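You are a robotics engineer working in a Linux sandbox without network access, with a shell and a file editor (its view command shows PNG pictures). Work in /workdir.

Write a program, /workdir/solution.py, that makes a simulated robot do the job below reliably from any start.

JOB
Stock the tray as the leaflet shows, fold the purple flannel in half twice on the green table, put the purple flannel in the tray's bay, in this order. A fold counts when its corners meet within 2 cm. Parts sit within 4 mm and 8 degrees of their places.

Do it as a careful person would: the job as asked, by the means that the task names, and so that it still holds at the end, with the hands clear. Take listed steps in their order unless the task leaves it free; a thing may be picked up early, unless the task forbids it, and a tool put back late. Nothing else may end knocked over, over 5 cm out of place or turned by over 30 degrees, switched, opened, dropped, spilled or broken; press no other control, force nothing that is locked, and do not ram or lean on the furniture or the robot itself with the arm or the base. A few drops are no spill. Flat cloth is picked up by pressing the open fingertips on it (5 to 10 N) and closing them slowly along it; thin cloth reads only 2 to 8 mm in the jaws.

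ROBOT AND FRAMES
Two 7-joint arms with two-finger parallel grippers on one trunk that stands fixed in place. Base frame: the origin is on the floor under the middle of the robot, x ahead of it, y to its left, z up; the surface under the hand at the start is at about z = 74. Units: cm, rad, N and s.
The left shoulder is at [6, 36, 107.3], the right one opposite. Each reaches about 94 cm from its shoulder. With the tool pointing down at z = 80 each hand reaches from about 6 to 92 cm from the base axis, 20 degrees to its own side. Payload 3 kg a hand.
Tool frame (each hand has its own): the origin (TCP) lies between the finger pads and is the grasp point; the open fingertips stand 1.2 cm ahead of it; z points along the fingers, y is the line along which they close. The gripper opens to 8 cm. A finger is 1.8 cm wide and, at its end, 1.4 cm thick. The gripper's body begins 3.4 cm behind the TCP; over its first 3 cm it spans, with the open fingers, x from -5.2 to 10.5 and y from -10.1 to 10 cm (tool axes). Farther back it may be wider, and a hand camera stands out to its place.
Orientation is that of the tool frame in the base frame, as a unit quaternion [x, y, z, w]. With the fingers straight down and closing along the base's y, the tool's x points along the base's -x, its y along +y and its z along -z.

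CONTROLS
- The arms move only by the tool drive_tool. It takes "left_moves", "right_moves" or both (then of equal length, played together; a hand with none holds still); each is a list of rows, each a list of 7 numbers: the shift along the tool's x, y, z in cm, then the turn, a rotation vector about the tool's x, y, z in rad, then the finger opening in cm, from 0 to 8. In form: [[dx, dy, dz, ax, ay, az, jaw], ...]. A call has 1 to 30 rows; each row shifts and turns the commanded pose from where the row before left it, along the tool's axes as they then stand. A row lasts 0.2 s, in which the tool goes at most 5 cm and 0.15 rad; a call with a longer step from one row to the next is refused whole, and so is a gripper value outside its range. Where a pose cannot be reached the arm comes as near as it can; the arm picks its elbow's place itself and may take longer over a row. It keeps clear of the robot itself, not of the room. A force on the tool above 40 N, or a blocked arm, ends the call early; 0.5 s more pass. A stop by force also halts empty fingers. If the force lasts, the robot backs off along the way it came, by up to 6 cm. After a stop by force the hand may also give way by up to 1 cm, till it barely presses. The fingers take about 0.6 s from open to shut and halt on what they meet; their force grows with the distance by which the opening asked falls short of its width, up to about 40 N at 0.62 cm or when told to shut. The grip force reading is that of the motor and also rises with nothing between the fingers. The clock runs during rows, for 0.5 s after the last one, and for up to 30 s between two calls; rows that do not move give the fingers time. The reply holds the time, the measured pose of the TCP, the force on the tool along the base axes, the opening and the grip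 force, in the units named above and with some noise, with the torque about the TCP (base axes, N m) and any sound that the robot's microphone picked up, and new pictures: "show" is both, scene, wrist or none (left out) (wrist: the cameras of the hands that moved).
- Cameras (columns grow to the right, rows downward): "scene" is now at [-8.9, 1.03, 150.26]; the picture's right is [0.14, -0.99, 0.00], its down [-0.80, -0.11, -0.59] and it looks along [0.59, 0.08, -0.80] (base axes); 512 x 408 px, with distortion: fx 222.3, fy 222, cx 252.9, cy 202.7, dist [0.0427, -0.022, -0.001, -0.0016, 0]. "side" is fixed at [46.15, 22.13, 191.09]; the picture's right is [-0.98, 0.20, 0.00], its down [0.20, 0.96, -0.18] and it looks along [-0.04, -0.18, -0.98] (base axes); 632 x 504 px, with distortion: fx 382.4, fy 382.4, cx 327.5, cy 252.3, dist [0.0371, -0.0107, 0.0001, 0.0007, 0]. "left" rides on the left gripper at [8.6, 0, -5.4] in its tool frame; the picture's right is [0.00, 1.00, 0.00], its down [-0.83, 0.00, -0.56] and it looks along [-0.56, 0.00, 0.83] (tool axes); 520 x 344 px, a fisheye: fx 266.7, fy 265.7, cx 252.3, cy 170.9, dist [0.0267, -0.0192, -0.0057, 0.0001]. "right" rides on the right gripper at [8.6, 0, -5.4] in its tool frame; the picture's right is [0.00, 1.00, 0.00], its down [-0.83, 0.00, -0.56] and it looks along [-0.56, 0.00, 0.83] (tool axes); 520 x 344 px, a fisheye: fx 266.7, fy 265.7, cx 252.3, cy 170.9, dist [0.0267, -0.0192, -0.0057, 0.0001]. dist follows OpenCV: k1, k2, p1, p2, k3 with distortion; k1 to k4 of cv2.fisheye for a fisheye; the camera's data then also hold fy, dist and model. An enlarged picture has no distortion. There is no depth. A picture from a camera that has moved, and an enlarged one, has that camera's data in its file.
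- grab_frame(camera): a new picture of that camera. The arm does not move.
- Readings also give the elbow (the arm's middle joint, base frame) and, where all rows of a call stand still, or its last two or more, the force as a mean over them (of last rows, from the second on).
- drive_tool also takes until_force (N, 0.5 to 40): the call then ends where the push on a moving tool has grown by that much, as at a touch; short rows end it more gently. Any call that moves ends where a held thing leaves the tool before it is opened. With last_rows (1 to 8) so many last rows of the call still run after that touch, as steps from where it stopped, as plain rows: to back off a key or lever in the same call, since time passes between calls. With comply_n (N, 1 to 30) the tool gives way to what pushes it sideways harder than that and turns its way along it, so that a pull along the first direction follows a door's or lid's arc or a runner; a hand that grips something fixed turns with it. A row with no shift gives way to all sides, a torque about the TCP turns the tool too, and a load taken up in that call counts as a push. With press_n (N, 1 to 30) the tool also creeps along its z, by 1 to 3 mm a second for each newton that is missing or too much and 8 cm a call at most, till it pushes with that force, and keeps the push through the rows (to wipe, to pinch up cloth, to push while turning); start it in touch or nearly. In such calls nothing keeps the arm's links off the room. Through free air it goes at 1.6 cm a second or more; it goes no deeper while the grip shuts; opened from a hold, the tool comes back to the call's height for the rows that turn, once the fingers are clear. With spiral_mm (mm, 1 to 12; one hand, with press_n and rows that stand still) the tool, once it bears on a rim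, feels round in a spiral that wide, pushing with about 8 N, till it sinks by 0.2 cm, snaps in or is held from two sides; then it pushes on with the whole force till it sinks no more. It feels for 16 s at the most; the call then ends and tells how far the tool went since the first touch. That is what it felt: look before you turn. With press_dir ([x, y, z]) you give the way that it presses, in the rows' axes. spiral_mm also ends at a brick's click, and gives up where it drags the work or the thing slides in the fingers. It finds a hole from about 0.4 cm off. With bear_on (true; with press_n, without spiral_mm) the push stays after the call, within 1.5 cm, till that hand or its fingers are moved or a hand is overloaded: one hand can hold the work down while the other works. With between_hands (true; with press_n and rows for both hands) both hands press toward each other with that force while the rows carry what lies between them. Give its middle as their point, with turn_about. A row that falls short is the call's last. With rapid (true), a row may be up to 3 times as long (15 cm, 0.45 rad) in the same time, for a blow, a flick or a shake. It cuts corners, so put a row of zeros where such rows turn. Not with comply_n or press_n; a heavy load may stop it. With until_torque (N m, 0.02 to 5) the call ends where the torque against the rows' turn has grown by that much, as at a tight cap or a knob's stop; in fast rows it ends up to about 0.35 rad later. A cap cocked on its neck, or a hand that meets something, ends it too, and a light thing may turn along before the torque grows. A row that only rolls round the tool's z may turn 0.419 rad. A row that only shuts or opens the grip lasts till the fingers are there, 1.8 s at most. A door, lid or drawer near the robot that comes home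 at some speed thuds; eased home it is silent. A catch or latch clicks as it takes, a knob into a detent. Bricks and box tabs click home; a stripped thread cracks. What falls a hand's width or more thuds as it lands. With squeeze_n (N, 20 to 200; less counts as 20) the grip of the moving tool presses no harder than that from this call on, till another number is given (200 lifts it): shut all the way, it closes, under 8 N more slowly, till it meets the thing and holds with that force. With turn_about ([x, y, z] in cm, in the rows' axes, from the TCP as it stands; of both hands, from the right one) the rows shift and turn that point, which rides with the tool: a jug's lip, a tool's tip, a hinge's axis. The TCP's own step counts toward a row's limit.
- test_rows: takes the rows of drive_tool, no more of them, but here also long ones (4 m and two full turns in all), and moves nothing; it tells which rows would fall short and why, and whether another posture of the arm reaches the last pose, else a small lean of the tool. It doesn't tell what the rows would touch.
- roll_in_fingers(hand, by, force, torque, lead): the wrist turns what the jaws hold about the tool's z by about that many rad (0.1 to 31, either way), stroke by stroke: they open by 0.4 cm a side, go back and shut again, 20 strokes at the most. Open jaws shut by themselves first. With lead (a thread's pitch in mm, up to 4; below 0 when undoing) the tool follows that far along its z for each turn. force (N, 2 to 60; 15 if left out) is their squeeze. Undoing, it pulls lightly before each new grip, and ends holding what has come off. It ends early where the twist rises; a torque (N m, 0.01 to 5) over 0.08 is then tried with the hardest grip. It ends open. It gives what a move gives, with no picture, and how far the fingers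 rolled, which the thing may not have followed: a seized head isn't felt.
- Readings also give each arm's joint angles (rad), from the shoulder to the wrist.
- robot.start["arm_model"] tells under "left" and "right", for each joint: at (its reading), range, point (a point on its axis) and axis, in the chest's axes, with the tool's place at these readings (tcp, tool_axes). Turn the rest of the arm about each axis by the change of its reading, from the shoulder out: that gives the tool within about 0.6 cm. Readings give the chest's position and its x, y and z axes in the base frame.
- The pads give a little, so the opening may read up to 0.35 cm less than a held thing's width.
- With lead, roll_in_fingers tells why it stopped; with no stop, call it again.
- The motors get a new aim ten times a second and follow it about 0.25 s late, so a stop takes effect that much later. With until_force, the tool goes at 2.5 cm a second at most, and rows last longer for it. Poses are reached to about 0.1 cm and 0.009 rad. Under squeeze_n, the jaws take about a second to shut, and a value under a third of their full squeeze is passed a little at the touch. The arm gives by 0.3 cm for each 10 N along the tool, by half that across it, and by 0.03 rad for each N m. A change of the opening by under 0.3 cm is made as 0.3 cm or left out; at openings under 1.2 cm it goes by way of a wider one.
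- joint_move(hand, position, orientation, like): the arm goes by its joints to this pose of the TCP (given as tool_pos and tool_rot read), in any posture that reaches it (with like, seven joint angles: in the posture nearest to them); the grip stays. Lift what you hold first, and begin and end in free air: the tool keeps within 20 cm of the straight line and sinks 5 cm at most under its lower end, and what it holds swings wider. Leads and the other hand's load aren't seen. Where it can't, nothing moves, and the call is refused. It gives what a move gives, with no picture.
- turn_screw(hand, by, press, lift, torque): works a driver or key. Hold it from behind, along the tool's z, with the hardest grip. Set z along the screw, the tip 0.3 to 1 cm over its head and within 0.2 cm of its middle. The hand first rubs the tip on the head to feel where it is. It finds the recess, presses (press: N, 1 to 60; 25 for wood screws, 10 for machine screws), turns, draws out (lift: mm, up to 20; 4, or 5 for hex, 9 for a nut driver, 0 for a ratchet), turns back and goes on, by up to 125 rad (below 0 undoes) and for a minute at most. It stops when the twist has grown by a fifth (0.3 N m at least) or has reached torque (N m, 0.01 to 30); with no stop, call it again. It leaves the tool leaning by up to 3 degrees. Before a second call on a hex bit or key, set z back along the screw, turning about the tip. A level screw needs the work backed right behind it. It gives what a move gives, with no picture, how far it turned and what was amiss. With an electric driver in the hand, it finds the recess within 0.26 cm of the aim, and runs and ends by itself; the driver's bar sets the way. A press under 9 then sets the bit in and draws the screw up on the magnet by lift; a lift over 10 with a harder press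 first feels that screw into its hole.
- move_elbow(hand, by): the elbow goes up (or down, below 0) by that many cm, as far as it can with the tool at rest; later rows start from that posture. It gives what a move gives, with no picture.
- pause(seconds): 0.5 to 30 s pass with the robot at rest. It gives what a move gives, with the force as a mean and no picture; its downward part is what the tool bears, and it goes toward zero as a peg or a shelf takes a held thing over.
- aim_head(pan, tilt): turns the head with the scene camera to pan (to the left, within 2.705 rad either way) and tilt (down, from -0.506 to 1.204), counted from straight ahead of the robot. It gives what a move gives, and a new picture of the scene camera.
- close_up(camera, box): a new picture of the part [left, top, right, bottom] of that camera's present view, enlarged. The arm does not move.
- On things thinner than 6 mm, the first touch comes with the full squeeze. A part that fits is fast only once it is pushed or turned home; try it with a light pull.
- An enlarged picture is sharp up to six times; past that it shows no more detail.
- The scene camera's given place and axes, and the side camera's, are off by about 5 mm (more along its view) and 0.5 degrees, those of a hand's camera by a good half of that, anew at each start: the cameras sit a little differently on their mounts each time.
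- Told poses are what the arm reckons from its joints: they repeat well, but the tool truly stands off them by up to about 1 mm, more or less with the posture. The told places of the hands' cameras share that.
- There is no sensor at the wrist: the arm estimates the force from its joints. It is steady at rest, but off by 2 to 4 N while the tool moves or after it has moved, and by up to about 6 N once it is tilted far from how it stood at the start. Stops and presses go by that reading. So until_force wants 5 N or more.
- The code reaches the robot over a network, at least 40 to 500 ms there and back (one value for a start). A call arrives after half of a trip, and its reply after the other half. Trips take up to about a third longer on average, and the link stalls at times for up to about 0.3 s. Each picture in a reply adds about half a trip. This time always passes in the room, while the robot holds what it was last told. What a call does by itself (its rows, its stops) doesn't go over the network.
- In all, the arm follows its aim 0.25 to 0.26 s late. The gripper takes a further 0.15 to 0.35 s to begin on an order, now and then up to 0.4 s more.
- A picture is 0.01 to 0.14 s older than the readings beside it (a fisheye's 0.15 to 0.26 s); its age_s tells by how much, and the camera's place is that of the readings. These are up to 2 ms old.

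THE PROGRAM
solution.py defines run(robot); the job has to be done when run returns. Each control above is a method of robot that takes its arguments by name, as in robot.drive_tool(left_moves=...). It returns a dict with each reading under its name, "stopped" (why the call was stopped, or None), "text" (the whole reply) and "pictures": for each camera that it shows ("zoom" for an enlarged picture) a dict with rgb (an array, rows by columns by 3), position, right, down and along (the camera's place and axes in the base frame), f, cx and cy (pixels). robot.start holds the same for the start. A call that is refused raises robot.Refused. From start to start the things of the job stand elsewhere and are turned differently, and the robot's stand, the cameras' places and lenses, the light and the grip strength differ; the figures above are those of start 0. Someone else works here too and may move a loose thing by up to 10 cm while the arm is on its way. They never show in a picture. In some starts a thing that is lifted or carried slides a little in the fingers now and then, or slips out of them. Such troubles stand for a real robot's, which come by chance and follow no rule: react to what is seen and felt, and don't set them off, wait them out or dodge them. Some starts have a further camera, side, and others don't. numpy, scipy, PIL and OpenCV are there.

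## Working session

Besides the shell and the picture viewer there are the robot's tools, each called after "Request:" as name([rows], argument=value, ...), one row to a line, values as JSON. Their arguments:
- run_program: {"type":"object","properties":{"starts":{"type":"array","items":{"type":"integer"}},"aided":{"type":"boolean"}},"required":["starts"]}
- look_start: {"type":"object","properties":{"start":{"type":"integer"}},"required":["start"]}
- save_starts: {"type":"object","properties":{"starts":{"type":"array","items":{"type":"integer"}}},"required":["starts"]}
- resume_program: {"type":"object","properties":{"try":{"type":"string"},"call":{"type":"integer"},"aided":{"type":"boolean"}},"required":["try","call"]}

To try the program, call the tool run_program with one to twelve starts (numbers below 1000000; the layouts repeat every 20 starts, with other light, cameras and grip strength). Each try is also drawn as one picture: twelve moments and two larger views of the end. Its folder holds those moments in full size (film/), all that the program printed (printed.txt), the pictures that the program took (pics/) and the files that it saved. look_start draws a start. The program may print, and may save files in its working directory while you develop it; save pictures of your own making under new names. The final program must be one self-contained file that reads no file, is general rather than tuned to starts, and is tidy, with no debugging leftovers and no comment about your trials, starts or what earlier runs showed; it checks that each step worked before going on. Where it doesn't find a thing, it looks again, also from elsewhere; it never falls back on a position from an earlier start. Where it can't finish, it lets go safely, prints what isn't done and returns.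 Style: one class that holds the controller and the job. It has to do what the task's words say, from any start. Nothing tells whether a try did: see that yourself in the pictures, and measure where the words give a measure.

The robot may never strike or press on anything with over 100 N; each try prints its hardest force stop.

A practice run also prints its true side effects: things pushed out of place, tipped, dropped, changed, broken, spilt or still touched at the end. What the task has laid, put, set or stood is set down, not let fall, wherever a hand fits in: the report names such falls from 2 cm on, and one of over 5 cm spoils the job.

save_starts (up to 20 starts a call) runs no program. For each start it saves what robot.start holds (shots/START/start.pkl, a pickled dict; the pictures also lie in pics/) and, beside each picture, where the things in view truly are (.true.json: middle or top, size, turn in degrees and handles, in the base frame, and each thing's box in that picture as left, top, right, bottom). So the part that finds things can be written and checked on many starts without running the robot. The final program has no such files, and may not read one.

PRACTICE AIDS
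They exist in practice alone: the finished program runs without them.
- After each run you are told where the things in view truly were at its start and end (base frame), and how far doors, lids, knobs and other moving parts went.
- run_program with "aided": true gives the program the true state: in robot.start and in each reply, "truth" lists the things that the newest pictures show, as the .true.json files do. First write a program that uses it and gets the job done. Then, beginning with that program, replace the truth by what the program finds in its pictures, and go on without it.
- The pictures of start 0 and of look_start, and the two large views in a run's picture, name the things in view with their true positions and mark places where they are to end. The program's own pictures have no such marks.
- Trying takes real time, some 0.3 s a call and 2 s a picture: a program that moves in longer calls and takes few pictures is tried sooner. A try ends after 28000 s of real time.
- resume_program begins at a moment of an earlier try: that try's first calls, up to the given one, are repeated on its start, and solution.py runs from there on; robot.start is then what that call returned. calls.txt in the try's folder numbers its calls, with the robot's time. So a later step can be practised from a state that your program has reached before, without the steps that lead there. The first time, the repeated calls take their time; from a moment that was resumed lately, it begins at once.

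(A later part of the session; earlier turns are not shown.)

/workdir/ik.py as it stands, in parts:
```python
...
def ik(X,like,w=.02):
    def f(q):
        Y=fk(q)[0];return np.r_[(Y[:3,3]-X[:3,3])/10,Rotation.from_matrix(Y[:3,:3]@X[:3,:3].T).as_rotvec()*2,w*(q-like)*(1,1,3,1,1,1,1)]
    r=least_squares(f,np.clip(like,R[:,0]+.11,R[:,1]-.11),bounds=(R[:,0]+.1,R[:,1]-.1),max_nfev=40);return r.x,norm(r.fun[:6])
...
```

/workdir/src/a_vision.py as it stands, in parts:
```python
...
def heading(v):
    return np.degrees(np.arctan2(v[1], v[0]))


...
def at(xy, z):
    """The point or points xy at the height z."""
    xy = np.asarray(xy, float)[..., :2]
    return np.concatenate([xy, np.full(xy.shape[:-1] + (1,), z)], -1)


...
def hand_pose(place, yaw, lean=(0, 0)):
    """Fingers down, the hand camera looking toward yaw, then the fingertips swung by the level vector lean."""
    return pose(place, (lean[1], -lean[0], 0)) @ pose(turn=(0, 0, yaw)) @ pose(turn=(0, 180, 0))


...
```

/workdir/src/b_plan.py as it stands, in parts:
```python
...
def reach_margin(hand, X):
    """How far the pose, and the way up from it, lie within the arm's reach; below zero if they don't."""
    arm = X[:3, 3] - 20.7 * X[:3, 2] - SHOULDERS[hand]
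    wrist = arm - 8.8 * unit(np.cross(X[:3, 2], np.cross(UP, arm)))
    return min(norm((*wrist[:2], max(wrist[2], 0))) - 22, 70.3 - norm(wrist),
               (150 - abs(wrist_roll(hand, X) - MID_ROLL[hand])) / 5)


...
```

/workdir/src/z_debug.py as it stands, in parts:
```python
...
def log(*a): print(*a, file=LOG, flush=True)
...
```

```bash
cd /workdir && for d in runs/02[3-6]_start* runs/030*; do [ -f $d/log.txt ] && { echo -n "${d#runs/}: "; awk '/^dish/{p=1} /^soap|^FINAL/{p=0} p' $d/log.txt | grep -E "place yaw|down|STOP|SHORT" | sed -E 's/.*place yaw/Y/; s/ *down \(.*\) above//; s/\[.*, (.*)\]/F\1/' | cut -c1-16| tail -2 | tr '\n' ' '; echo; }; done 2>/dev/null | awk 'NF>1' | paste - - - | sed 's/_start/:/g'
```

```text
023:34: Y -90  0.05 F0.7 	023:35:  0.05 F2.0  0.09 F1.0 	023:36: Y -90  -0.06 F0.8 
023:37: Y -90  0.03 F1.3 	024:38:  -0.03 F2.4  0.00 F0.1 	024:39:  0.81 F1.8  -0.00 F2.7 
024:40: Y 90  0.07 F0.8 	024:41:  0.85 F-1.8  0.06 F-3.3 	024:42:  0.03 F0.3  -0.00 F1.0 
024:43: Y 90  -0.01 F0.7 	024:44: Y 90  0.05 F2.0 	024:45: Y 90  0.03 F1.7 
024:46:  0.77 F-1.0  -0.01 F1.1 	024:47: Y 90  -0.03 F1.4 	024:48:  0.85 F1.7  0.06 F2.3 
024:49:  -0.00 F2.4  -0.05 F0.7 	025:50:  2.27 F1.4  -0.00 F-1.7 	025:51: Y -90  0.07 F2.5 
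025:52: Y -90  0.03 F0.3 	025:53:  0.75 F-0.9  -0.01 F0.8 	025:54: Y -90  0.26 F0.2 
025:55: Y -90  0.06 F-1.4 	025:56: Y -90  -0.02 F2.6 	025:57: Y -90  0.09 F2.0 
025:58: Y -90  -0.00 F1.9 	025:59: Y -90  -0.02 F2.2 	025:60: Y -90  0.03 F-0.1 
025:61:  0.69 F-0.4  -0.06 F1.2 	026:62: Y 90  0.06 F1.2 	026:63:  0.79 F1.7  -0.04 F3.1 
026:64: Y 90  0.05 F-1.1 	026:65: Y 90  -0.00 F1.4 	026:66: Y 90  0.03 F2.0 
026:67: Y 90  0.06 F1.3 	026:68: Y 90  0.06 F0.9 	026:69: Y 90  0.09 F0.8 
026:70: Y 90  -0.01 F1.5 	026:71:  0.74 F1.4  -0.05 F1.9 	026:72:   SHORT F 83.65]  0.02 F0.9 
026:73: Y 90  0.09 F-0.5 	030:74: Y 90  -0.03 F0.2 	030:75:  -0.05 F1.9  -0.04 F0.8 
030:76: Y 90  0.14 F-2.1 	030:77:  1.26 F0.9  0.01 F3.5 	030:78:  0.83 F1.5  0.00 F0.8 
030:79:  0.61 F0.9  -0.12 F1.1 	030:80:  0.10 F0.9  -0.01 F1.0 	030:81: Y 90  -0.29 F2.4 
030:82: Y 90  0.01 F2.3 	030:83:  0.87 F-1.3  0.01 F-0.7 	030:84: Y 90  0.06 F0.5 
030:85: Y 90  0.06 F0.3 		
```

```bash
cd /workdir && awk '$0~/t=? ?29[0-9]/' runs/030_start76/calls.txt | head -5 | cut -c1-250; sed -n 150,156p runs/030_start76/calls.txt | cut -c1-250; cat runs/030_start76/printed.txt | head -5; cat ik.py | head -50
```

```text
150 279.9 s drive_tool
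151 280.2 s grab_frame
152 282.0 s drive_tool
153 288.9 s drive_tool
154 291.9 s drive_tool
155 292.1 s grab_frame
156 294.7 s drive_tool
Not in its place: the tumbler
import pickle,numpy as np
exec(open('src/a_vision.py').read()+open('src/b_plan.py').read())
from scipy.optimize import least_squares
m=pickle.load(open('shots/0/start.pkl','rb'))['arm_model']['left']
q0=np.array(m['at']);R=np.array(m['range']);Pt=np.array(m['point'])+(0,0,107.31);Ax=unit(np.array(m['axis']))
T0=pose(np.array(m['tcp'])+(0,0,107.31));T0[:3,:3]=np.array(m['tool_axes']).T
def fk(q):
    X=np.eye(4);pts=[]
    for i in range(7):
        pts.append(apply(X,Pt[i]));X=X@pose(Pt[i],np.degrees(Ax[i]*(q[i]-q0[i])))@pose(-Pt[i])
    return X@T0,np.array(pts)
def ik(X,like,w=.02):
    def f(q):
        Y=fk(q)[0];return np.r_[(Y[:3,3]-X[:3,3])/10,Rotation.from_matrix(Y[:3,:3]@X[:3,:3].T).as_rotvec()*2,w*(q-like)*(1,1,3,1,1,1,1)]
    r=least_squares(f,np.clip(like,R[:,0]+.11,R[:,1]-.11),bounds=(R[:,0]+.1,R[:,1]-.1),max_nfev=40);return r.x,norm(r.fun[:6])
if __name__=='__main__':
    np.set_printoptions(precision=1,suppress=True,linewidth=200)
    for p in ((38,10),(58,18),(45,-10)):
        az=heading(np.array(p)-(6,36));print(p)
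        for rel in range(-180,180,30):
            X=hand_pose(at(p,79.3),az+rel,-70*bearing(az+rel));best=[]
            for j5 in(-1.3,0,1.3):
              for j7 in(-2.5,-.8,1):
                q,e=ik(X,np.array([-np.radians(az),.4,0,2,j5,1.2,j7]))
                if e<.02: best.append((abs(q[2])+abs(q[4])*.3,q))
            if best:
                q=min(best,key=lambda b:b[0])[1];pts=fk(q)[1];print(' yaw-az',rel,q,'elbow z %.0f wrist z %.0f'%(pts[3,2]-74,pts[4,2]-74),'model reach %.1f'%reach_margin('left',X))
            else: print(' yaw-az',rel,'none')
```

```bash
cd /workdir && cat > t28.py <<'E'
from ik import *
np.set_printoptions(precision=2,suppress=True,linewidth=200)
print(R.T)
for p in ((41.9,35),(46.9,20),(46.8,25),(42,20),(42,40),(62,20),(62,40)):
  az=heading(np.array(p)-(6,36))
  for yaw,lean in ((90,(0,0)),(-90,(0,25))):
    X=hand_pose(at(p,76.4),yaw,lean)
    q,e=ik(X,np.array([-np.radians(az),.4,0,2,0,1.2,np.radians(yaw-az)]));print(p,yaw,q,'%.3f'%e,'%.1f'%reach_margin('left',X))
E
python3 t28.py
```

```text
[[-2.86 -1.73 -2.86  0.1  -2.86 -0.58 -3.65]
 [ 2.86  1.73  2.86  3.04  2.86  3.12  2.08]]
(41.9, 35) 90 [ 0.03  0.3   0.    2.8  -0.    0.05  1.6 ] 0.001 2.7
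(41.9, 35) -90 [ 0.11  0.31 -0.03  2.65 -1.13  0.47 -0.41] 0.001 6.5
(46.9, 20) 90 [ 0.37  0.4   0.    2.56 -0.    0.19  1.94] 0.000 -1.3
(46.9, 20) -90 [ 0.5   0.44 -0.04  2.39 -0.67  0.63 -0.51] 0.001 17.3
(46.8, 25) 90 [ 0.26  0.37  0.    2.61 -0.    0.16  1.83] 0.000 -0.0
(46.8, 25) -90 [ 0.38  0.41 -0.05  2.45 -0.78  0.58 -0.51] 0.001 14.7
(42, 20) 90 [ 0.43  0.34 -0.01  2.7   0.02  0.11  1.98] 0.000 -1.8
(42, 20) -90 [ 0.54  0.38 -0.04  2.51 -0.7   0.59 -0.42] 0.001 13.2
(42, 40) 90 [-0.11  0.3   0.    2.79 -0.    0.05  1.46] 0.000 4.3
(42, 40) -90 [-0.05  0.31 -0.03  2.65 -1.26  0.45 -0.42] 0.001 5.5
(62, 20) 90 [ 0.28  0.63  0.    2.06 -0.    0.45  1.85] 0.000 -0.2
(62, 20) -90 [ 0.41  0.69 -0.05  1.91 -0.54  0.78 -0.77] 0.000 16.7
(62, 40) 90 [-0.07  0.59  0.    2.14 -0.    0.41  1.5 ] 0.000 3.8
(62, 40) -90 [ 0.06  0.61 -0.07  2.08 -0.76  0.59 -0.9 ] 0.001 20.2
```

```bash
cd /workdir && grep -n "^soap t\|^tumbler t\|^FINAL tumb\|^END" runs/030_start76/log.txt | tr '\n' ' '; awk '/^soap t/{p=1} p' runs/030_start76/log.txt | grep -v "held\|own \|joints\|changed\|press\|pinch" | cut -c1-120 | head -70
```

```text
91:tumbler t 217.2 102:tumbler t 242.6 249:soap t 552.4 279:FINAL tumbler [0. 0. 0.] yaw 68.0 tilt 0 606:soap t 1635.3 629:tumbler t 1691.0 638:tumbler t 1706.7 647:tumbler t 1722.4 656:tumbler t 1738.3 665:tumbler t 1755.9 692:tumbler t 1867.6 725:soap t 2026.5 730:soap t 2037.2 735:soap t 2045.1 789:soap t 2161.7 858:FINAL tumbler [ -7.1 -21.6  -0.4] yaw 67.0 tilt 104 861:END True 6 t 2326.7 soap t 552.4
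  plan cost 3.3 pitch 0 yaw -20 place yaw 0
  sight soap 0.73 E[ 0.22 -0.09  0.  ] y0 t0/0
  grip 3.51 30.7
  tray 0.90 E[0.12 0.08 0.  ] y0 t0/0
  tray 0.84 E[0.11 0.05 0.  ] y0 t0/0
  sight soap 0.96 E[-0.02 -0.05  0.  ] y0 t0/0
  check [-0.   -0.11  0.  ] turn -0.8 doubt 0
  tray 0.90 E[0.12 0.02 0.  ] y0 t0/0
  sight yellow 0.88 E[ 0.06 -0.1   0.  ] y4 t0/0
  check [-0.05 -0.09  0.  ] turn 0.0 doubt 0
  sight tumbler 0.94 E[ 0.11 -0.03  0.  ] y0 t0/0
  check [-0.01 -0.05  0.  ] turn 0.0 doubt 0
  sight pink 0.90 E[ 0.07 -0.07  0.  ] y3 t0/0
  check [-0.06  0.09  0.  ] turn 0.0 doubt 0
  sight green 0.90 E[ 0.09 -0.06  0.  ] y4 t0/0
  check [ 0.02 -0.01  0.  ] turn 0.0 doubt 0
  sight black 0.79 E[ 0.09 -0.09  0.  ] y-0 t0/0
  check [-0.08 -0.09  0.  ] turn 0.0 doubt 0
  sight soap 0.84 E[ 0.06 -0.35  0.  ] y1 t0/0
  check [ 0.05 -0.39  0.  ] turn -0.3 doubt 0
  sight dish 0.79 E[ 0.04 -0.06  0.  ] y-0 t0/0
  check [ 0.02 -0.09  0.  ] turn -0.1 doubt 0
FINAL yellow [-0.1 -0.2  0. ] yaw 1.0 tilt 0
FINAL black [-0.1 -0.2  0. ] yaw 2.0 tilt 0
FINAL pink [-0.1  0.   0. ] yaw 2.0 tilt 0
FINAL green [ 0.  -0.1  0. ] yaw 1.0 tilt 0
FINAL tumbler [0. 0. 0.] yaw 68.0 tilt 0
FINAL dish [ 0.1  -0.02  0.  ] yaw 180.0 tilt 0
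FINAL soap [ 0.1  -0.02  0.  ] yaw 179.0 tilt 0
calibrate right [-0.3  -0.17 -0.38  0.2   0.44  0.35] 0.80 E[0.12 0.02 0.  ] y0 t0/0
  untangle left [1.616, -0.941, -1.655, 2.051, -1.026, 1.229, -0.124] [-0.25  0.3   0.    2.    0.    1.2  -0.77]
state 0 t 640.7 area 324 [23.89 18.29] fill 0.74 [  1.53 -43.  ]
  bring merit 0.0
  drag [ 38.9  -32.75] flaw 1.2 to [ 46.5 -67. ] turn 47  
state 0 t 669.6 area 566 [25.19 30.44] fill 0.74 [-11.52 -79.02]
  bring merit 0.0
  drag [ 52.44 -33.96] flaw 1.0 to [46.5  0. ] turn 59  
state 0 t 695.1 area 865 [30.47 30.59] fill 0.93 [ -1.64 -49.94]
  LAY FLAT False
state 0 t 744.4 area 907 [30.53 30.25] fill 0.98 [  4.38 -35.59]
    servo left None
    servo right [ 0.04 -0.14]
    end [ 39.7  -11.01  76.8 ] {'left': array([37.22,  2.77]), 'right': array([ 37.82, -26.77])}
state 1 t 805.2 area 465 [15.33 31.19] fill 0.97 [ -4.39 -37.54]
    servo [-0.28 -0.21]
    end [43.3  -0.09 77.75] first [ 37.28 -26.83] last [35.74  3.3 ]
state 2 t 831.8 area 239 [15.28 16.01] fill 0.98 [ -4.62 -22.86]
SPOIL 2
  bring merit 0.0
  drag [36.16  2.83] flaw 1.0 to [ 46.5 -67. ] turn 0 LIFT SKIM 1.8
state 0 t 864.0 area 350 [18.04 29.62] fill 0.65 [-11.04 -78.53]
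  bring merit 0.0
  drag [ 44.6  -34.19] flaw 1.5 to [55.5  0. ] turn 25  
state 0 t 890.9 area 357 [18.27 29.66] fill 0.66 [  3.86 -41.92]
  bring merit 0.0
  drag [43.86 -9.73] flaw 1.2 to [ 43.5 -58. ] turn 25  
state 0 t 919.3 area 426 [22.   28.66] fill 0.68 [-11.9 -72.1]
  bring merit 0.0
  SHORT [0.82 1.17] [array([ 45.26, -40.51,  75.35])]
  drag [ 44.24 -39.42] flaw 4.0 to [46.5  0. ] turn -4  
  SHORT [0.79 0.87] [array([46.48,  1.24, 85.68])]
state 0 t 946.1 area 420 [29.8  20.64] fill 0.68 [ -7.84 -30.04]
  bring merit 0.0
  drag [28.75 -6.11] flaw 0.8 to [ 46.5 -67. ] turn -0  
state 0 t 976.9 area 413 [21.26 29.56] fill 0.66 [  3.33 -82.75]
  bring merit 0.0
  drag [ 42.81 -70.1 ] flaw 1.0 to [46.5  0. ] turn -6 LIFT SKIM 0.8
state 0 t 1012.0 area 491 [19.73 33.8 ] fill 0.74 [-10.15 -41.96]
  bring merit 0.0
```

```bash
cd /workdir && sed -n '575,700p' runs/030_start76/log.txt | grep -v "own \|joints\|changed" | cut -c1-130 | head -90
```

```text
    end [44.63  3.45 77.83] first [ 35.13 -23.15] last [37.5   7.61]
state 2 t 1585.6 area 242 [15.93 15.8 ] fill 0.96 [ -3.63 -19.63]
  tray 0.98 E[ 0.13 -0.01  0.  ] y-0 t0/0
    press 4.8 z2.20
    pinch 4 1.36 8.3 z2.29
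state 2 t 1626.4 area 237 [16.15 15.76] fill 0.93 [0. 0.]
  tray 0.87 E[0.17 0.05 0.  ] y-0 t0/0
  sight yellow 0.81 E[ 0.05 -0.01  0.  ] y-1 t0/0
  check [-0.03 -0.12  0.  ] turn 0.0 doubt 0
  sight tumbler 0.95 E[ 0.1  -0.03  0.  ] y0 t0/0
  check [-0.   -0.06  0.  ] turn 0.0 doubt 0
  sight pink 0.88 E[ 0.05 -0.03  0.  ] y30 t0/0
  check [-0.03  0.07  0.  ] turn 0.0 doubt 0
  sight green 0.89 E[ 0.1  -0.06  0.  ] y18 t0/0
  check [ 0.02 -0.01  0.  ] turn 0.0 doubt 0
  sight black 0.91 E[ 0.06 -0.03  1.87] y-170 t10/0
  check [-0.39 -0.72  1.93] turn 0.0 doubt 0
  sight soap 0.97 E[ 0.01 -0.14  0.42] y1 t16/0
  check [-0.05 -0.56  0.47] turn 0.0 doubt 0
  sight dish 0.80 E[ 0.11 -0.    0.  ] y-0 t0/0
  check [ 0.01 -0.09  0.  ] turn -0.0 doubt 0
  tray 0.90 E[0.15 0.07 0.  ] y-0 t0/0
  sight soap 0.91 E[0.01 0.03 0.42] y-1 t16/0
  check [-0.04 -0.41  0.47] turn -1.7 doubt 0
  sight black 0.66 E[-0.2  -0.11  0.  ] y-1 t0/0
  check [ 0.19 -0.01  0.  ] turn 0.0 doubt 0
soap t 1635.3
  no plan
  sight soap 0.99 E[-0.05 -0.06  0.  ] y0 t0/0
  no plan
  sight soap 0.88 E[-0.4   0.27  1.55] y1 t108/0
  aside tumbler
  plan cost 1.2 pitch 0 yaw -75 spot [50.53 20.22 74.6 ] tilt 0
  sight tumbler 0.96 E[ 0.05 -0.08  0.  ] y0 t0/0
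  plan cost 1.0 pitch 0 yaw -75 spot [50.53 20.22 74.6 ] tilt 0
  sight tumbler 0.96 E[ 0.07 -0.06  0.  ] y0 t0/0
  held 0.83 0.80 0.80 dev [ 0.01  0.01 -0.01][0. 1. 2.] E[0.05 0.05 0.02] y0 t1/0
  grip 5.22 31.2
  held 0.74 0.80 0.81 dev [ 0.08  0.01 -0.07][ 0.  0. -0.] E[ 0.06 -0.04  0.1 ] y0 t0/0
  SHORT [0.86 0.47] [array([50.61, 20.19, 81.73])]
  sight tumbler 0.60 E[ 4.6  -4.59 -3.5 ] y0 t90/19
  check [  2.56 -19.99   2.7 ] turn 0.0 doubt 0
  plan cost 9.2 pitch -78 yaw 93 spot [31.49 62.04 74.9 ] tilt 35
  sight soap 0.86 E[ 0.01 -0.14  0.  ] y1 t0/0
  no plan
  sight soap 0.99 E[-0.01 -0.04  0.  ] y-0 t0/0
  no plan
  sight soap 0.78 E[-0.01 -0.33  0.  ] y9 t0/0
tumbler t 1691.0
  no plan
  sight tumbler 0.78 E[-0.51 -1.13 -2.2 ] y0 t0/19
  plan cost 2.3 pitch 0 yaw -37 place yaw -0
  sight tumbler 0.60 E[ 4.35 -4.64 -3.5 ] y0 t90/19
  no plan
  sight tumbler 0.78 E[-0.95 -1.64 -2.2 ] y0 t0/19
  plan cost 2.3 pitch 0 yaw -78 place yaw -0
  sight tumbler 0.60 E[ 1.17 -5.08 -3.5 ] y0 t90/19
tumbler t 1706.7
  no plan
  sight tumbler 0.81 E[-0.05 -0.97 -2.2 ] y0 t0/19
  plan cost 2.3 pitch 0 yaw -42 place yaw -0
  sight tumbler 0.66 E[ 3.73 -5.22 -3.5 ] y0 t90/19
  no plan
  sight tumbler 0.81 E[-0.86 -1.55 -2.2 ] y0 t0/19
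  plan cost 2.3 pitch 0 yaw -58 place yaw -0
  sight tumbler 0.60 E[ 3.05 -6.16 -3.5 ] y0 t90/19
tumbler t 1722.4
  no plan
  sight tumbler 0.83 E[-0.3 -0.9 -2.2] y0 t0/19
  plan cost 2.3 pitch 0 yaw -42 place yaw -0
  sight tumbler 0.67 E[ 3.94 -5.43 -3.5 ] y0 t90/19
  no plan
  sight tumbler 0.81 E[-0.89 -1.55 -2.2 ] y0 t0/19
  plan cost 2.3 pitch 0 yaw -76 place yaw -0
  sight tumbler 0.61 E[ 1.11 -5.76 -3.5 ] y0 t90/19
tumbler t 1738.3
  no plan
  sight tumbler 0.79 E[-0.06 -0.91 -2.2 ] y0 t0/19
  plan cost 2.3 pitch 0 yaw -41 place yaw -0
  sight tumbler 0.69 E[ 3.83 -5.32 -3.5 ] y0 t90/19
  no plan
  sight tumbler 0.80 E[-0.9 -1.6 -2.2] y0 t0/19
  plan cost 2.3 pitch 0 yaw -52 place yaw -0
  sight tumbler 0.66 E[ 3.61 -5.58 -3.5 ] y0 t90/19
tumbler t 1755.9
  no plan
  sight tumbler 0.82 E[-0.32 -0.95 -2.2 ] y0 t0/19
  plan cost 2.3 pitch 0 yaw -27 place yaw -0
  sight tumbler 0.79 E[ 4.08 -3.21 -1.86] y0 t122/19
  plan cost 24.3 pitch 90 yaw 7 spot [ 42.51 -13.42  76.7 ] tilt 90
```

View /workdir/runs/030_start76/film.png

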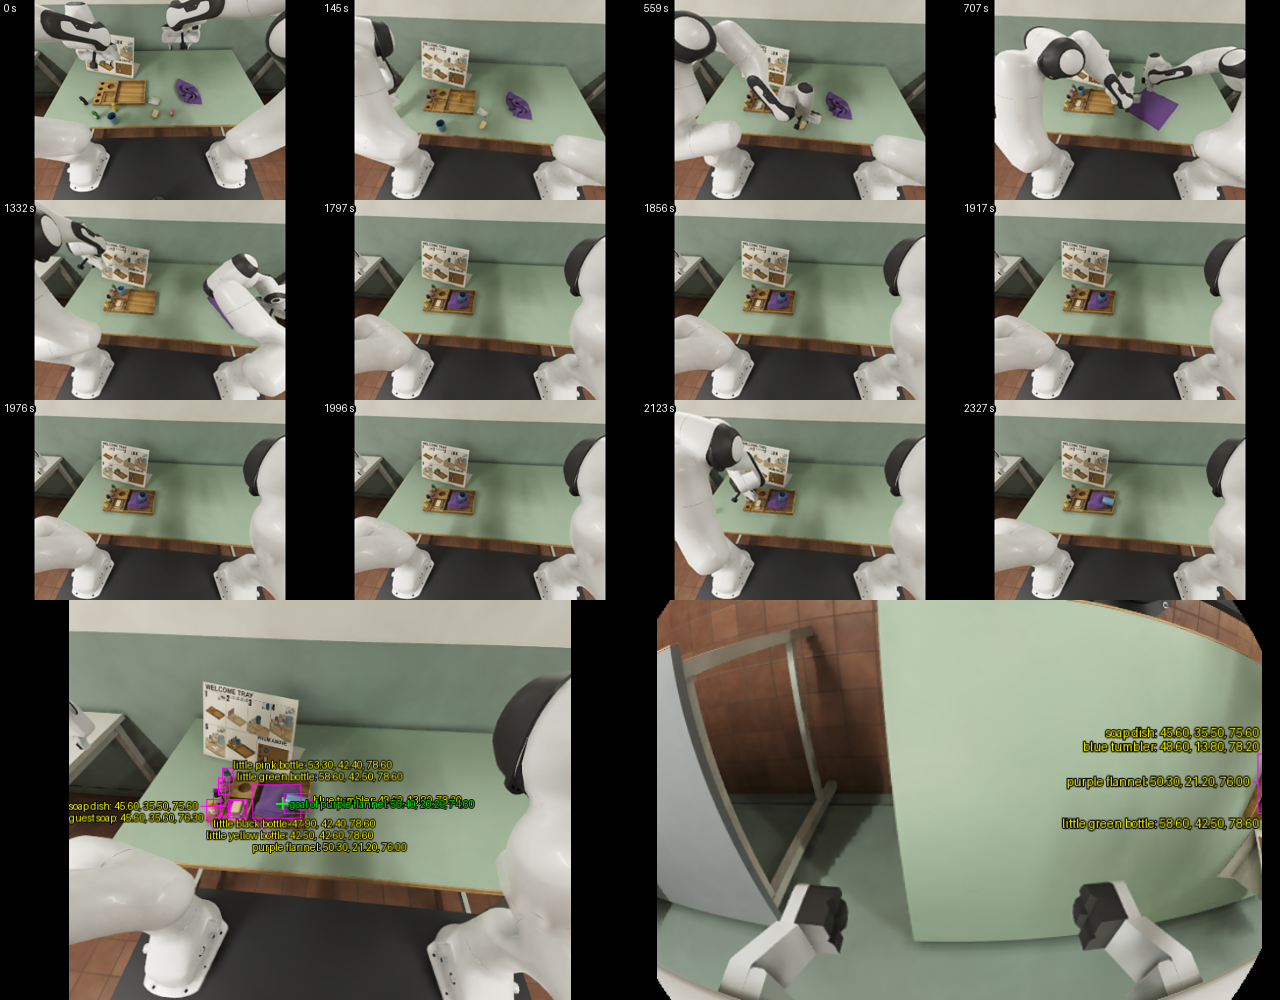

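```bash
cd /workdir && cat > ge2.py <<'E'
import sys,re
# compact cloth history
for r in sys.argv[1:]:
    out=[]
    for l in open(r+'/log.txt'):
        s=l.strip()
        if s.startswith('state'): m=s.split();out.append('| s%s a%s'%(m[1],m[5]))
        elif s.startswith('drag'): out.append('d'+'L'*('LIFT' in s)+'S'*('SKIM' in s))
        elif s.startswith('bring') and not s.endswith(' 0.0'): out.append('b')
        elif s.startswith('LAY FLAT'): out.append('LAY'+s[9])
        elif s.startswith('SPOIL'): out.append('SPOIL')
        elif s.startswith('ABANDON'): out.append('ABANDON')
        elif s.startswith('end ['): out.append('FOLD')
        elif s.startswith('STOP'): out.append('STOP')
        elif s.startswith('slide') and out: out.append('slide')
        elif s.startswith('pinch'):
            m=s.split();n=2 if len(m)>6 else 1
            out.append('p%s(%s)'%(m[1],','.join(m[2:2+n])))
        elif s.startswith('changed') and float(s.split()[1])>.13: out.append('CHG')
        elif s.startswith('see') and 'GAP' in s: out.append('G'+s.split('GAP ')[1])
        elif s.startswith('END'): out.append(s)
    i=next((i for i,o in enumerate(out) if o.startswith('|')),0)
    print(r[5:],' '.join(out[i:]))
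E
python3 ge2.py runs/030_start{74,78,80,85}
```

```text
030_start74 | s0 a322 p1(0.41) d | s0 a517 p1(0.61) d | s0 a553 p1(0.51) d | s0 a578 p1(0.17) dLS STOP | s0 a238 p1(0.48) dLS | s0 a288 p1(0.31) d | s0 a295 p1(0.51) d | s0 a294 p1(0.44) dLS | s0 a421 p1(0.44) d | s0 a445 p1(0.37) d | s0 a461 p1(0.44) dLS | s0 a291 p1(0.44) dLS | s0 a290 p1(0.44) d | s0 a296 p1(0.41) d | s0 a304 p1(0.0) | s0 a302 p1(0.61) dLS | s0 a449 p1(0.54) d | s0 a458 p1(0.44) d | s0 a472 p1(0.37) dLS | s0 a414 p1(0.44) dLS | s0 a506 p1(0.54) d | s0 a589 p1(0.41) d | s0 a617 p1(0.65) d | s0 a614 p1(0.54) dLS | s0 a365 p1(0.71) dLS | s0 a376 p1(0.68) d | s0 a373 p1(0.31) d | s0 a383 p1(0.44) dLS | s0 a417 p1(0.0) | s0 a421 p1(0.44) d | s0 a433 p1(0.65) d | s0 a468 p1(0.0) | s0 a467 p1(0.0) | s0 a467 p1(0.41) d | s0 a457 p1(0.68) d | s0 a490 p1(0.0) | s0 a489 p1(0.44) dLS | s0 a658 b p1(0.48) d | s0 a662 p1(0.65,0.44) LAYF | s0 a685 p1(0.44,0.31) FOLD END False 7 t 1516.3
030_start78 | s0 a336 p1(0.7) d | s0 a590 p1(0.67) d | s0 a622 p1(0.64) d | s0 a875 b p1(0.42) d | s0 a880 p1(0.29,0.42) FOLD G1.40 | s1 a465 SPOIL p1(0.38) dLS | s0 a352 p1(0.0) | s0 a352 p1(0.48) d | s0 a351 p1(0.32) d | s0 a415 p1(0.48) d | s0 a417 p1(0.45) d | s0 a416 p1(0.0) | s0 a413 p1(0.0) | s0 a412 p1(0.64) d | s0 a379 p1(0.77) d | s0 a390 p1(0.0) | s0 a386 p1(0.51) dLS | s0 a336 p1(0.32) d | s0 a481 p1(0.48) d | s0 a547 p1(0.32) d | s0 a543 p1(0.67) d | s0 a558 p1(0.64) dLS | s0 a526 p1(0.51) dL | s0 a451 p1(0.29) d | s0 a478 p1(0.74) d | s0 a485 p1(0.26) dLS | s0 a414 p1(0.58) dLS | s0 a352 p1(0.45) d | s0 a349 p1(0.42) d | s0 a362 p1(0.8) dLS | s0 a340 p1(0.61) dLS | s0 a387 p1(0.58) d | s0 a393 p1(0.64) d | s0 a390 p1(0.26) dLS | s0 a379 p1(0.77) dLS | s0 a301 p1(0.64) d | s0 a306 p1(0.67) d | s0 a382 p1(0.64) d |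 s0 a407 p1(0.32) d | s0 a443 p1(0.26) dLS slide END False 7 t 1745.8
030_start80 | s0 a341 p1(0.42) d | s0 a706 b p1(0.5) d | s0 a821 p1(0.42,0.59) LAYF | s0 a876 p1(0.34,0.39) LAYT | s0 a880 p1(0.45,0.53) FOLD G1.93 | s1 a465 SPOIL p1(0.42) dLS | s0 a341 p1(0.0) | s0 a345 p1(0.67) d | s0 a343 p1(0.73) d | s0 a350 p1(0.53) dLS | s0 a403 p1(0.56) d | s0 a419 p1(0.67) d | s0 a437 p1(0.0) | s0 a439 p1(0.53) dLS | s0 a339 p1(0.73) d | s0 a363 p1(0.45) d | s0 a394 p1(0.7) dLS | s0 a381 p1(0.73) dLS | s0 a425 p1(0.5) d | s0 a431 p1(0.48) d | s0 a439 p1(0.25) dLS | s0 a293 p1(0.25) dLS STOP | s0 a191 p1(0.62) d | s0 a352 p1(0.56) d | s0 a457 p1(0.48) d | s0 a533 p1(0.53) d | s0 a587 p1(0.5) d | s0 a578 p1(0.45) d | s0 a696 b p1(0.48) d | s0 a706 p1(0.73,0.28) ABANDON | s0 a717 p1(0.39) d | s0 a833 b p1(0.39) d | s0 a835 p1(0.28) d | s0 a842 b p1(0.28) d | s0 a824 p1(0.67,0.39) ABANDON | s0 a647 p1(0.45) d | s0 a838 b p1(0.39) d | s0 a833 p1(0.28) d | s0 a831 b p1(0.53) d | s0 a859 END False 5 t 1534.4
030_start85 | s0 a330 p1(0.57) d | s0 a635 b p1(0.75) d | s0 a704 p1(0.34) d | s0 a864 b p1(0.42) d | s0 a872 p1(0.34,0.6) ABANDON | s0 a767 b p1(0.39) d | s0 a820 p1(0.34,0.42) LAYF | s0 a869 p1(0.6,0.6) FOLD G1.55 | s1 a444 p2(1.07) FOLD G1.73 | s2 a231 SPOIL p1(0.23) dLS | s0 a391 p1(0.73) d | s0 a404 p1(0.23) d | s0 a409 p1(0.0) | s0 a404 p1(0.75) dLS | s0 a322 p1(0.62) d | s0 a315 p1(0.78) d | s0 a345 p1(0.31) dLS | s0 a400 p1(0.62) d | s0 a402 p1(0.0) | s0 a401 p1(0.52) dLS | s0 a464 p1(0.36) d | s0 a512 p1(0.73) d | s0 a518 p1(0.34) d | s0 a525 p1(0.0) | s0 a529 p1(0.78) dL | s0 a337 p1(0.52) d | s0 a373 p1(0.49) d | s0 a360 p1(0.0) | s0 a362 p1(0.18) dLS | s0 a397 p1(0.29) d | s0 a407 p1(0.73) d | s0 a396 p1(0.0) | s0 a400 p1(0.0) | s0 a400 p1(0.39) d | s0 a405 p1(0.44) d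 | s0 a408 p1(0.0) | s0 a410 p1(0.0) | s0 a409 p1(0.6) d | s0 a588 p1(0.57) d | s0 a697 b p1(0.57) d END False 7 t 1620.8
```

```bash
cd /workdir && python3 ge2.py runs/030_start{75,76,77,79,81,82,83,84}
```

```text
030_start75 | s0 a334 p1(0.73) d | s0 a564 p1(0.73) d | s0 a732 p1(0.73,0.73) LAYF | s0 a706 p1(0.59,0.53) FOLD G2.64 | s1 a463 p2(0.82) FOLD G0.94 | s2 a239 p4(1.25) G1.58 | s2 a222 END True 5 t 673.4
030_start76 | s0 a324 p1(0.55) d | s0 a566 p1(0.55) d | s0 a865 p1(0.52,0.55) LAYF | s0 a907 p1(0.43,0.49) FOLD G1.14 | s1 a465 p2(0.84) FOLD G0.81 | s2 a239 SPOIL p1(0.32) dLS | s0 a350 p1(0.72) d | s0 a357 p1(0.46) d | s0 a426 p1(0.84) d | s0 a420 p1(0.55) d | s0 a413 p1(0.35) dLS | s0 a491 p1(0.26) d | s0 a493 p1(0.38) d | s0 a504 p1(0.0) | s0 a505 p1(0.26) dLS STOP | s0 a506 p1(0.41) d | s0 a517 p1(0.64) d | s0 a518 p1(0.41) dLS | s0 a449 p1(0.46) dLS | s0 a450 p1(0.43) d | s0 a742 p1(0.43) d | s0 a741 b p1(0.46) d | s0 a737 p1(0.41) d | s0 a741 p1(0.46) d | s0 a744 b p1(0.61) d | s0 a742 p1(0.43) d | s0 a899 b p1(0.49) d | s0 a900 p1(0.43,0.38) LAYF | s0 a902 p1(0.52,0.46) FOLD G2.41 | s1 a479 p2(0.87) FOLD G2.64 | s2 a242 p4(1.36) G1.80 | s2 a237 slide END True 6 t 2326.7
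030_start77 | s0 a334 p1(0.51) d | s0 a408 p1(0.61) d | s0 a746 p1(0.46,0.68) LAYF | s0 a746 p1(0.45,0.4) FOLD G0.85 | s1 a465 p2(1.12) FOLD G1.12 | s2 a238 SPOIL p1(0.53) dLS | s0 a362 p1(0.58) d | s0 a359 p1(0.84) d | s0 a362 p1(0.43) dLS | s0 a320 | s0 a320 p1(0.55) d | s0 a324 p1(0.78) d | s0 a316 p1(0.0) | s0 a317 p1(0.43) dLS | s0 a367 p1(0.43) d | s0 a357 p1(0.61) d | s0 a366 p1(0.54) dLS | s0 a365 p1(0.42) dLS | s0 a394 p1(0.79) d | s0 a624 p1(0.39) d | s0 a787 b p1(0.46) d | s0 a799 p1(0.72,0.43) LAYF | s0 a905 p1(0.46,0.58) FOLD G1.58 | s1 a471 p2(0.85) FOLD G1.48 | s2 a246 p4(1.32) G4.03 | s2 a221 END True 7 t 1091.4
030_start79 | s0 a328 p1(0.45) d | s0 a502 p1(0.42) d | s0 a834 p1(0.42,0.42) LAYF | s0 a885 p1(0.48,0.42) FOLD G1.71 | s1 a455 SPOIL p1(0.39) dLS | s0 a410 p1(0.42) dLS | s0 a379 p1(0.42) d | s0 a385 p1(0.75) d | s0 a386 p1(0.78) dLS | s0 a288 p1(0.33) dLS | s0 a318 p1(0.66) d | s0 a318 p1(0.45) d | s0 a693 b p1(0.39) d | s0 a705 | s0 a702 | s0 a703 p1(0.48) d | s0 a710 b p1(0.57) d | s0 a712 | s0 a714 | s0 a713 p1(0.45) d | s0 a845 b p1(0.42) d | s0 a867 p1(0.51,0.42) FOLD G1.20 | s1 a467 p2(0.99) FOLD G1.64 | s2 a238 p4(1.26) G2.66 | s2 a236 slide G2.50 | s2 a235 END True 7 t 1225.4
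030_start81 | s0 a329 p1(0.61) d | s0 a699 p1(0.63) d | s0 a703 p1(0.66,0.51) LAYF | s0 a686 p1(0.46,0.27) FOLD G1.28 | s1 a450 SPOIL p1(0.26) dLS | s0 a352 p1(0.68) dLS | s0 a460 p1(0.82) d | s0 a483 p1(0.57) d | s0 a657 b p1(0.4) d | s0 a601 p1(0.68) d | s0 a806 b p1(0.54) d | s0 a857 p1(0.43,0.4) LAYF | s0 a873 p1(0.53,0.48) FOLD G1.14 | s1 a446 p2(0.73) FOLD G1.49 | s2 a235 p4(1.41) G1.73 | s2 a239 END True 7 t 800.2
030_start82 | s0 a344 p1(0.57) d | s0 a541 p1(0.63) d | s0 a741 p1(0.76,0.63) LAYF | s0 a720 p1(0.46,0.36) FOLD G1.12 | s1 a462 p2(1.09) FOLD G1.10 | s2 a236 SPOIL p1(0.0) | s0 a233 p1(0.0) | s0 a233 p1(0.78) d | s0 a229 p1(0.78) d | s0 a231 p1(0.69) dLS | s0 a349 p1(0.59) d | s0 a347 p1(0.67) d | s0 a353 p1(0.63) dLS | s0 a349 p1(0.73) dLS | s0 a474 p1(0.42) d | s0 a479 p1(0.67) d | s0 a534 p1(0.5) d | s0 a884 p1(0.55,0.53) LAYF | s0 a906 p1(0.57,0.59) FOLD G1.30 | s1 a469 p2(0.84) FOLD G1.39 | s2 a240 p4(1.24) G1.66 | s2 a230 END True 7 t 1017.9
030_start83 | s0 a293 p1(0.72) d | s0 a577 p1(0.69) d | s0 a804 b p1(0.63) d | s0 a809 p1(0.57,0.6) LAYF | s0 a876 p1(0.57,0.66) FOLD G1.49 | s1 a451 p2(0.87) FOLD G1.53 | s2 a230 p4(1.47) G1.58 | s2 a239 END True 7 t 588.0
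030_start84 | s0 a332 p1(0.43) d | s0 a564 p1(0.43) d | s0 a856 p1(0.54,0.43) FOLD G1.97 | s1 a465 SPOIL p1(0.46) dLS | s0 a378 p1(0.62) dLS | s0 a330 p1(0.65) d | s0 a320 p1(0.0) | s0 a324 p1(0.03) | s0 a326 p1(0.0) | s0 a330 p1(0.95) d | s0 a333 p1(0.46) d | s0 a344 p1(0.35) dLS | s0 a409 p1(0.73) d | s0 a412 p1(0.84) d | s0 a421 p1(0.0) | s0 a426 p1(0.0) | s0 a426 p1(0.57) d | s0 a433 p1(0.65) d | s0 a632 p1(0.68) d | s0 a735 b p1(0.41) d | s0 a852 p1(0.43,0.46) LAYF | s0 a895 p1(0.57,0.41) FOLD G1.75 | s1 a467 p2(0.81) FOLD G1.96 | s2 a236 p4(1.27) G1.25 | s2 a232 END True 7 t 978.7
```

```bash
cd /workdir && cat gf.py; python3 gf.py 030_start74:0:24
```

```text
from cv import *
# python3 gf.py run:first:last ... : 'see' states with the following action
out=[]
for a in sys.argv[1:]:
    run,i0,i1=a.split(':');run='runs/'+run;L=open(run+'/log.txt','rb').read();n=0
    for f in sorted(glob.glob(run+'/d*.pkl')):
        d=pickle.load(open(f,'rb'))
        if d['name']!='cloth' or not L[:d['line']].decode().splitlines()[-1].startswith('  see'): continue
        n+=1
        if not int(i0)<=n<=int(i1): continue
        nxt=L[d['line']:].decode().split('  see')[0];m=re.search(r'drag \[\s*(\S+)\s+(\S+)\s*\].*to \[\s*(\S+)\s+(\S+)\s*\].*',nxt)
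        d=load(f);t=d['truth'].get('purple flannel');o=flannel_outline(d['view'])
        if o is None: continue
        im=show_cloth(d['view'],t and t['own_corners'],50,6);q=lambda p:(int((o.middle[1]+25-p[1])*6),int((o.middle[0]+25-p[0])*6))
        if m: p=np.array(m.groups(),float);cv2.arrowedLine(im,q(p[:2]),q(p[:2]+unit(p[2:]-p[:2])*9),(255,120,0),2)
        cv2.putText(im,'%s#%d a%d %s %s'%(run[-2:],n,o.area/9,o.middle.round().astype(int),' '.join(sorted(set(re.findall('LIFT|LAY|SHORT|ABANDON|servo',nxt))))),(3,14),0,.42,(0,0,0),1);out.append(im)
mont(out[:20],5)
```

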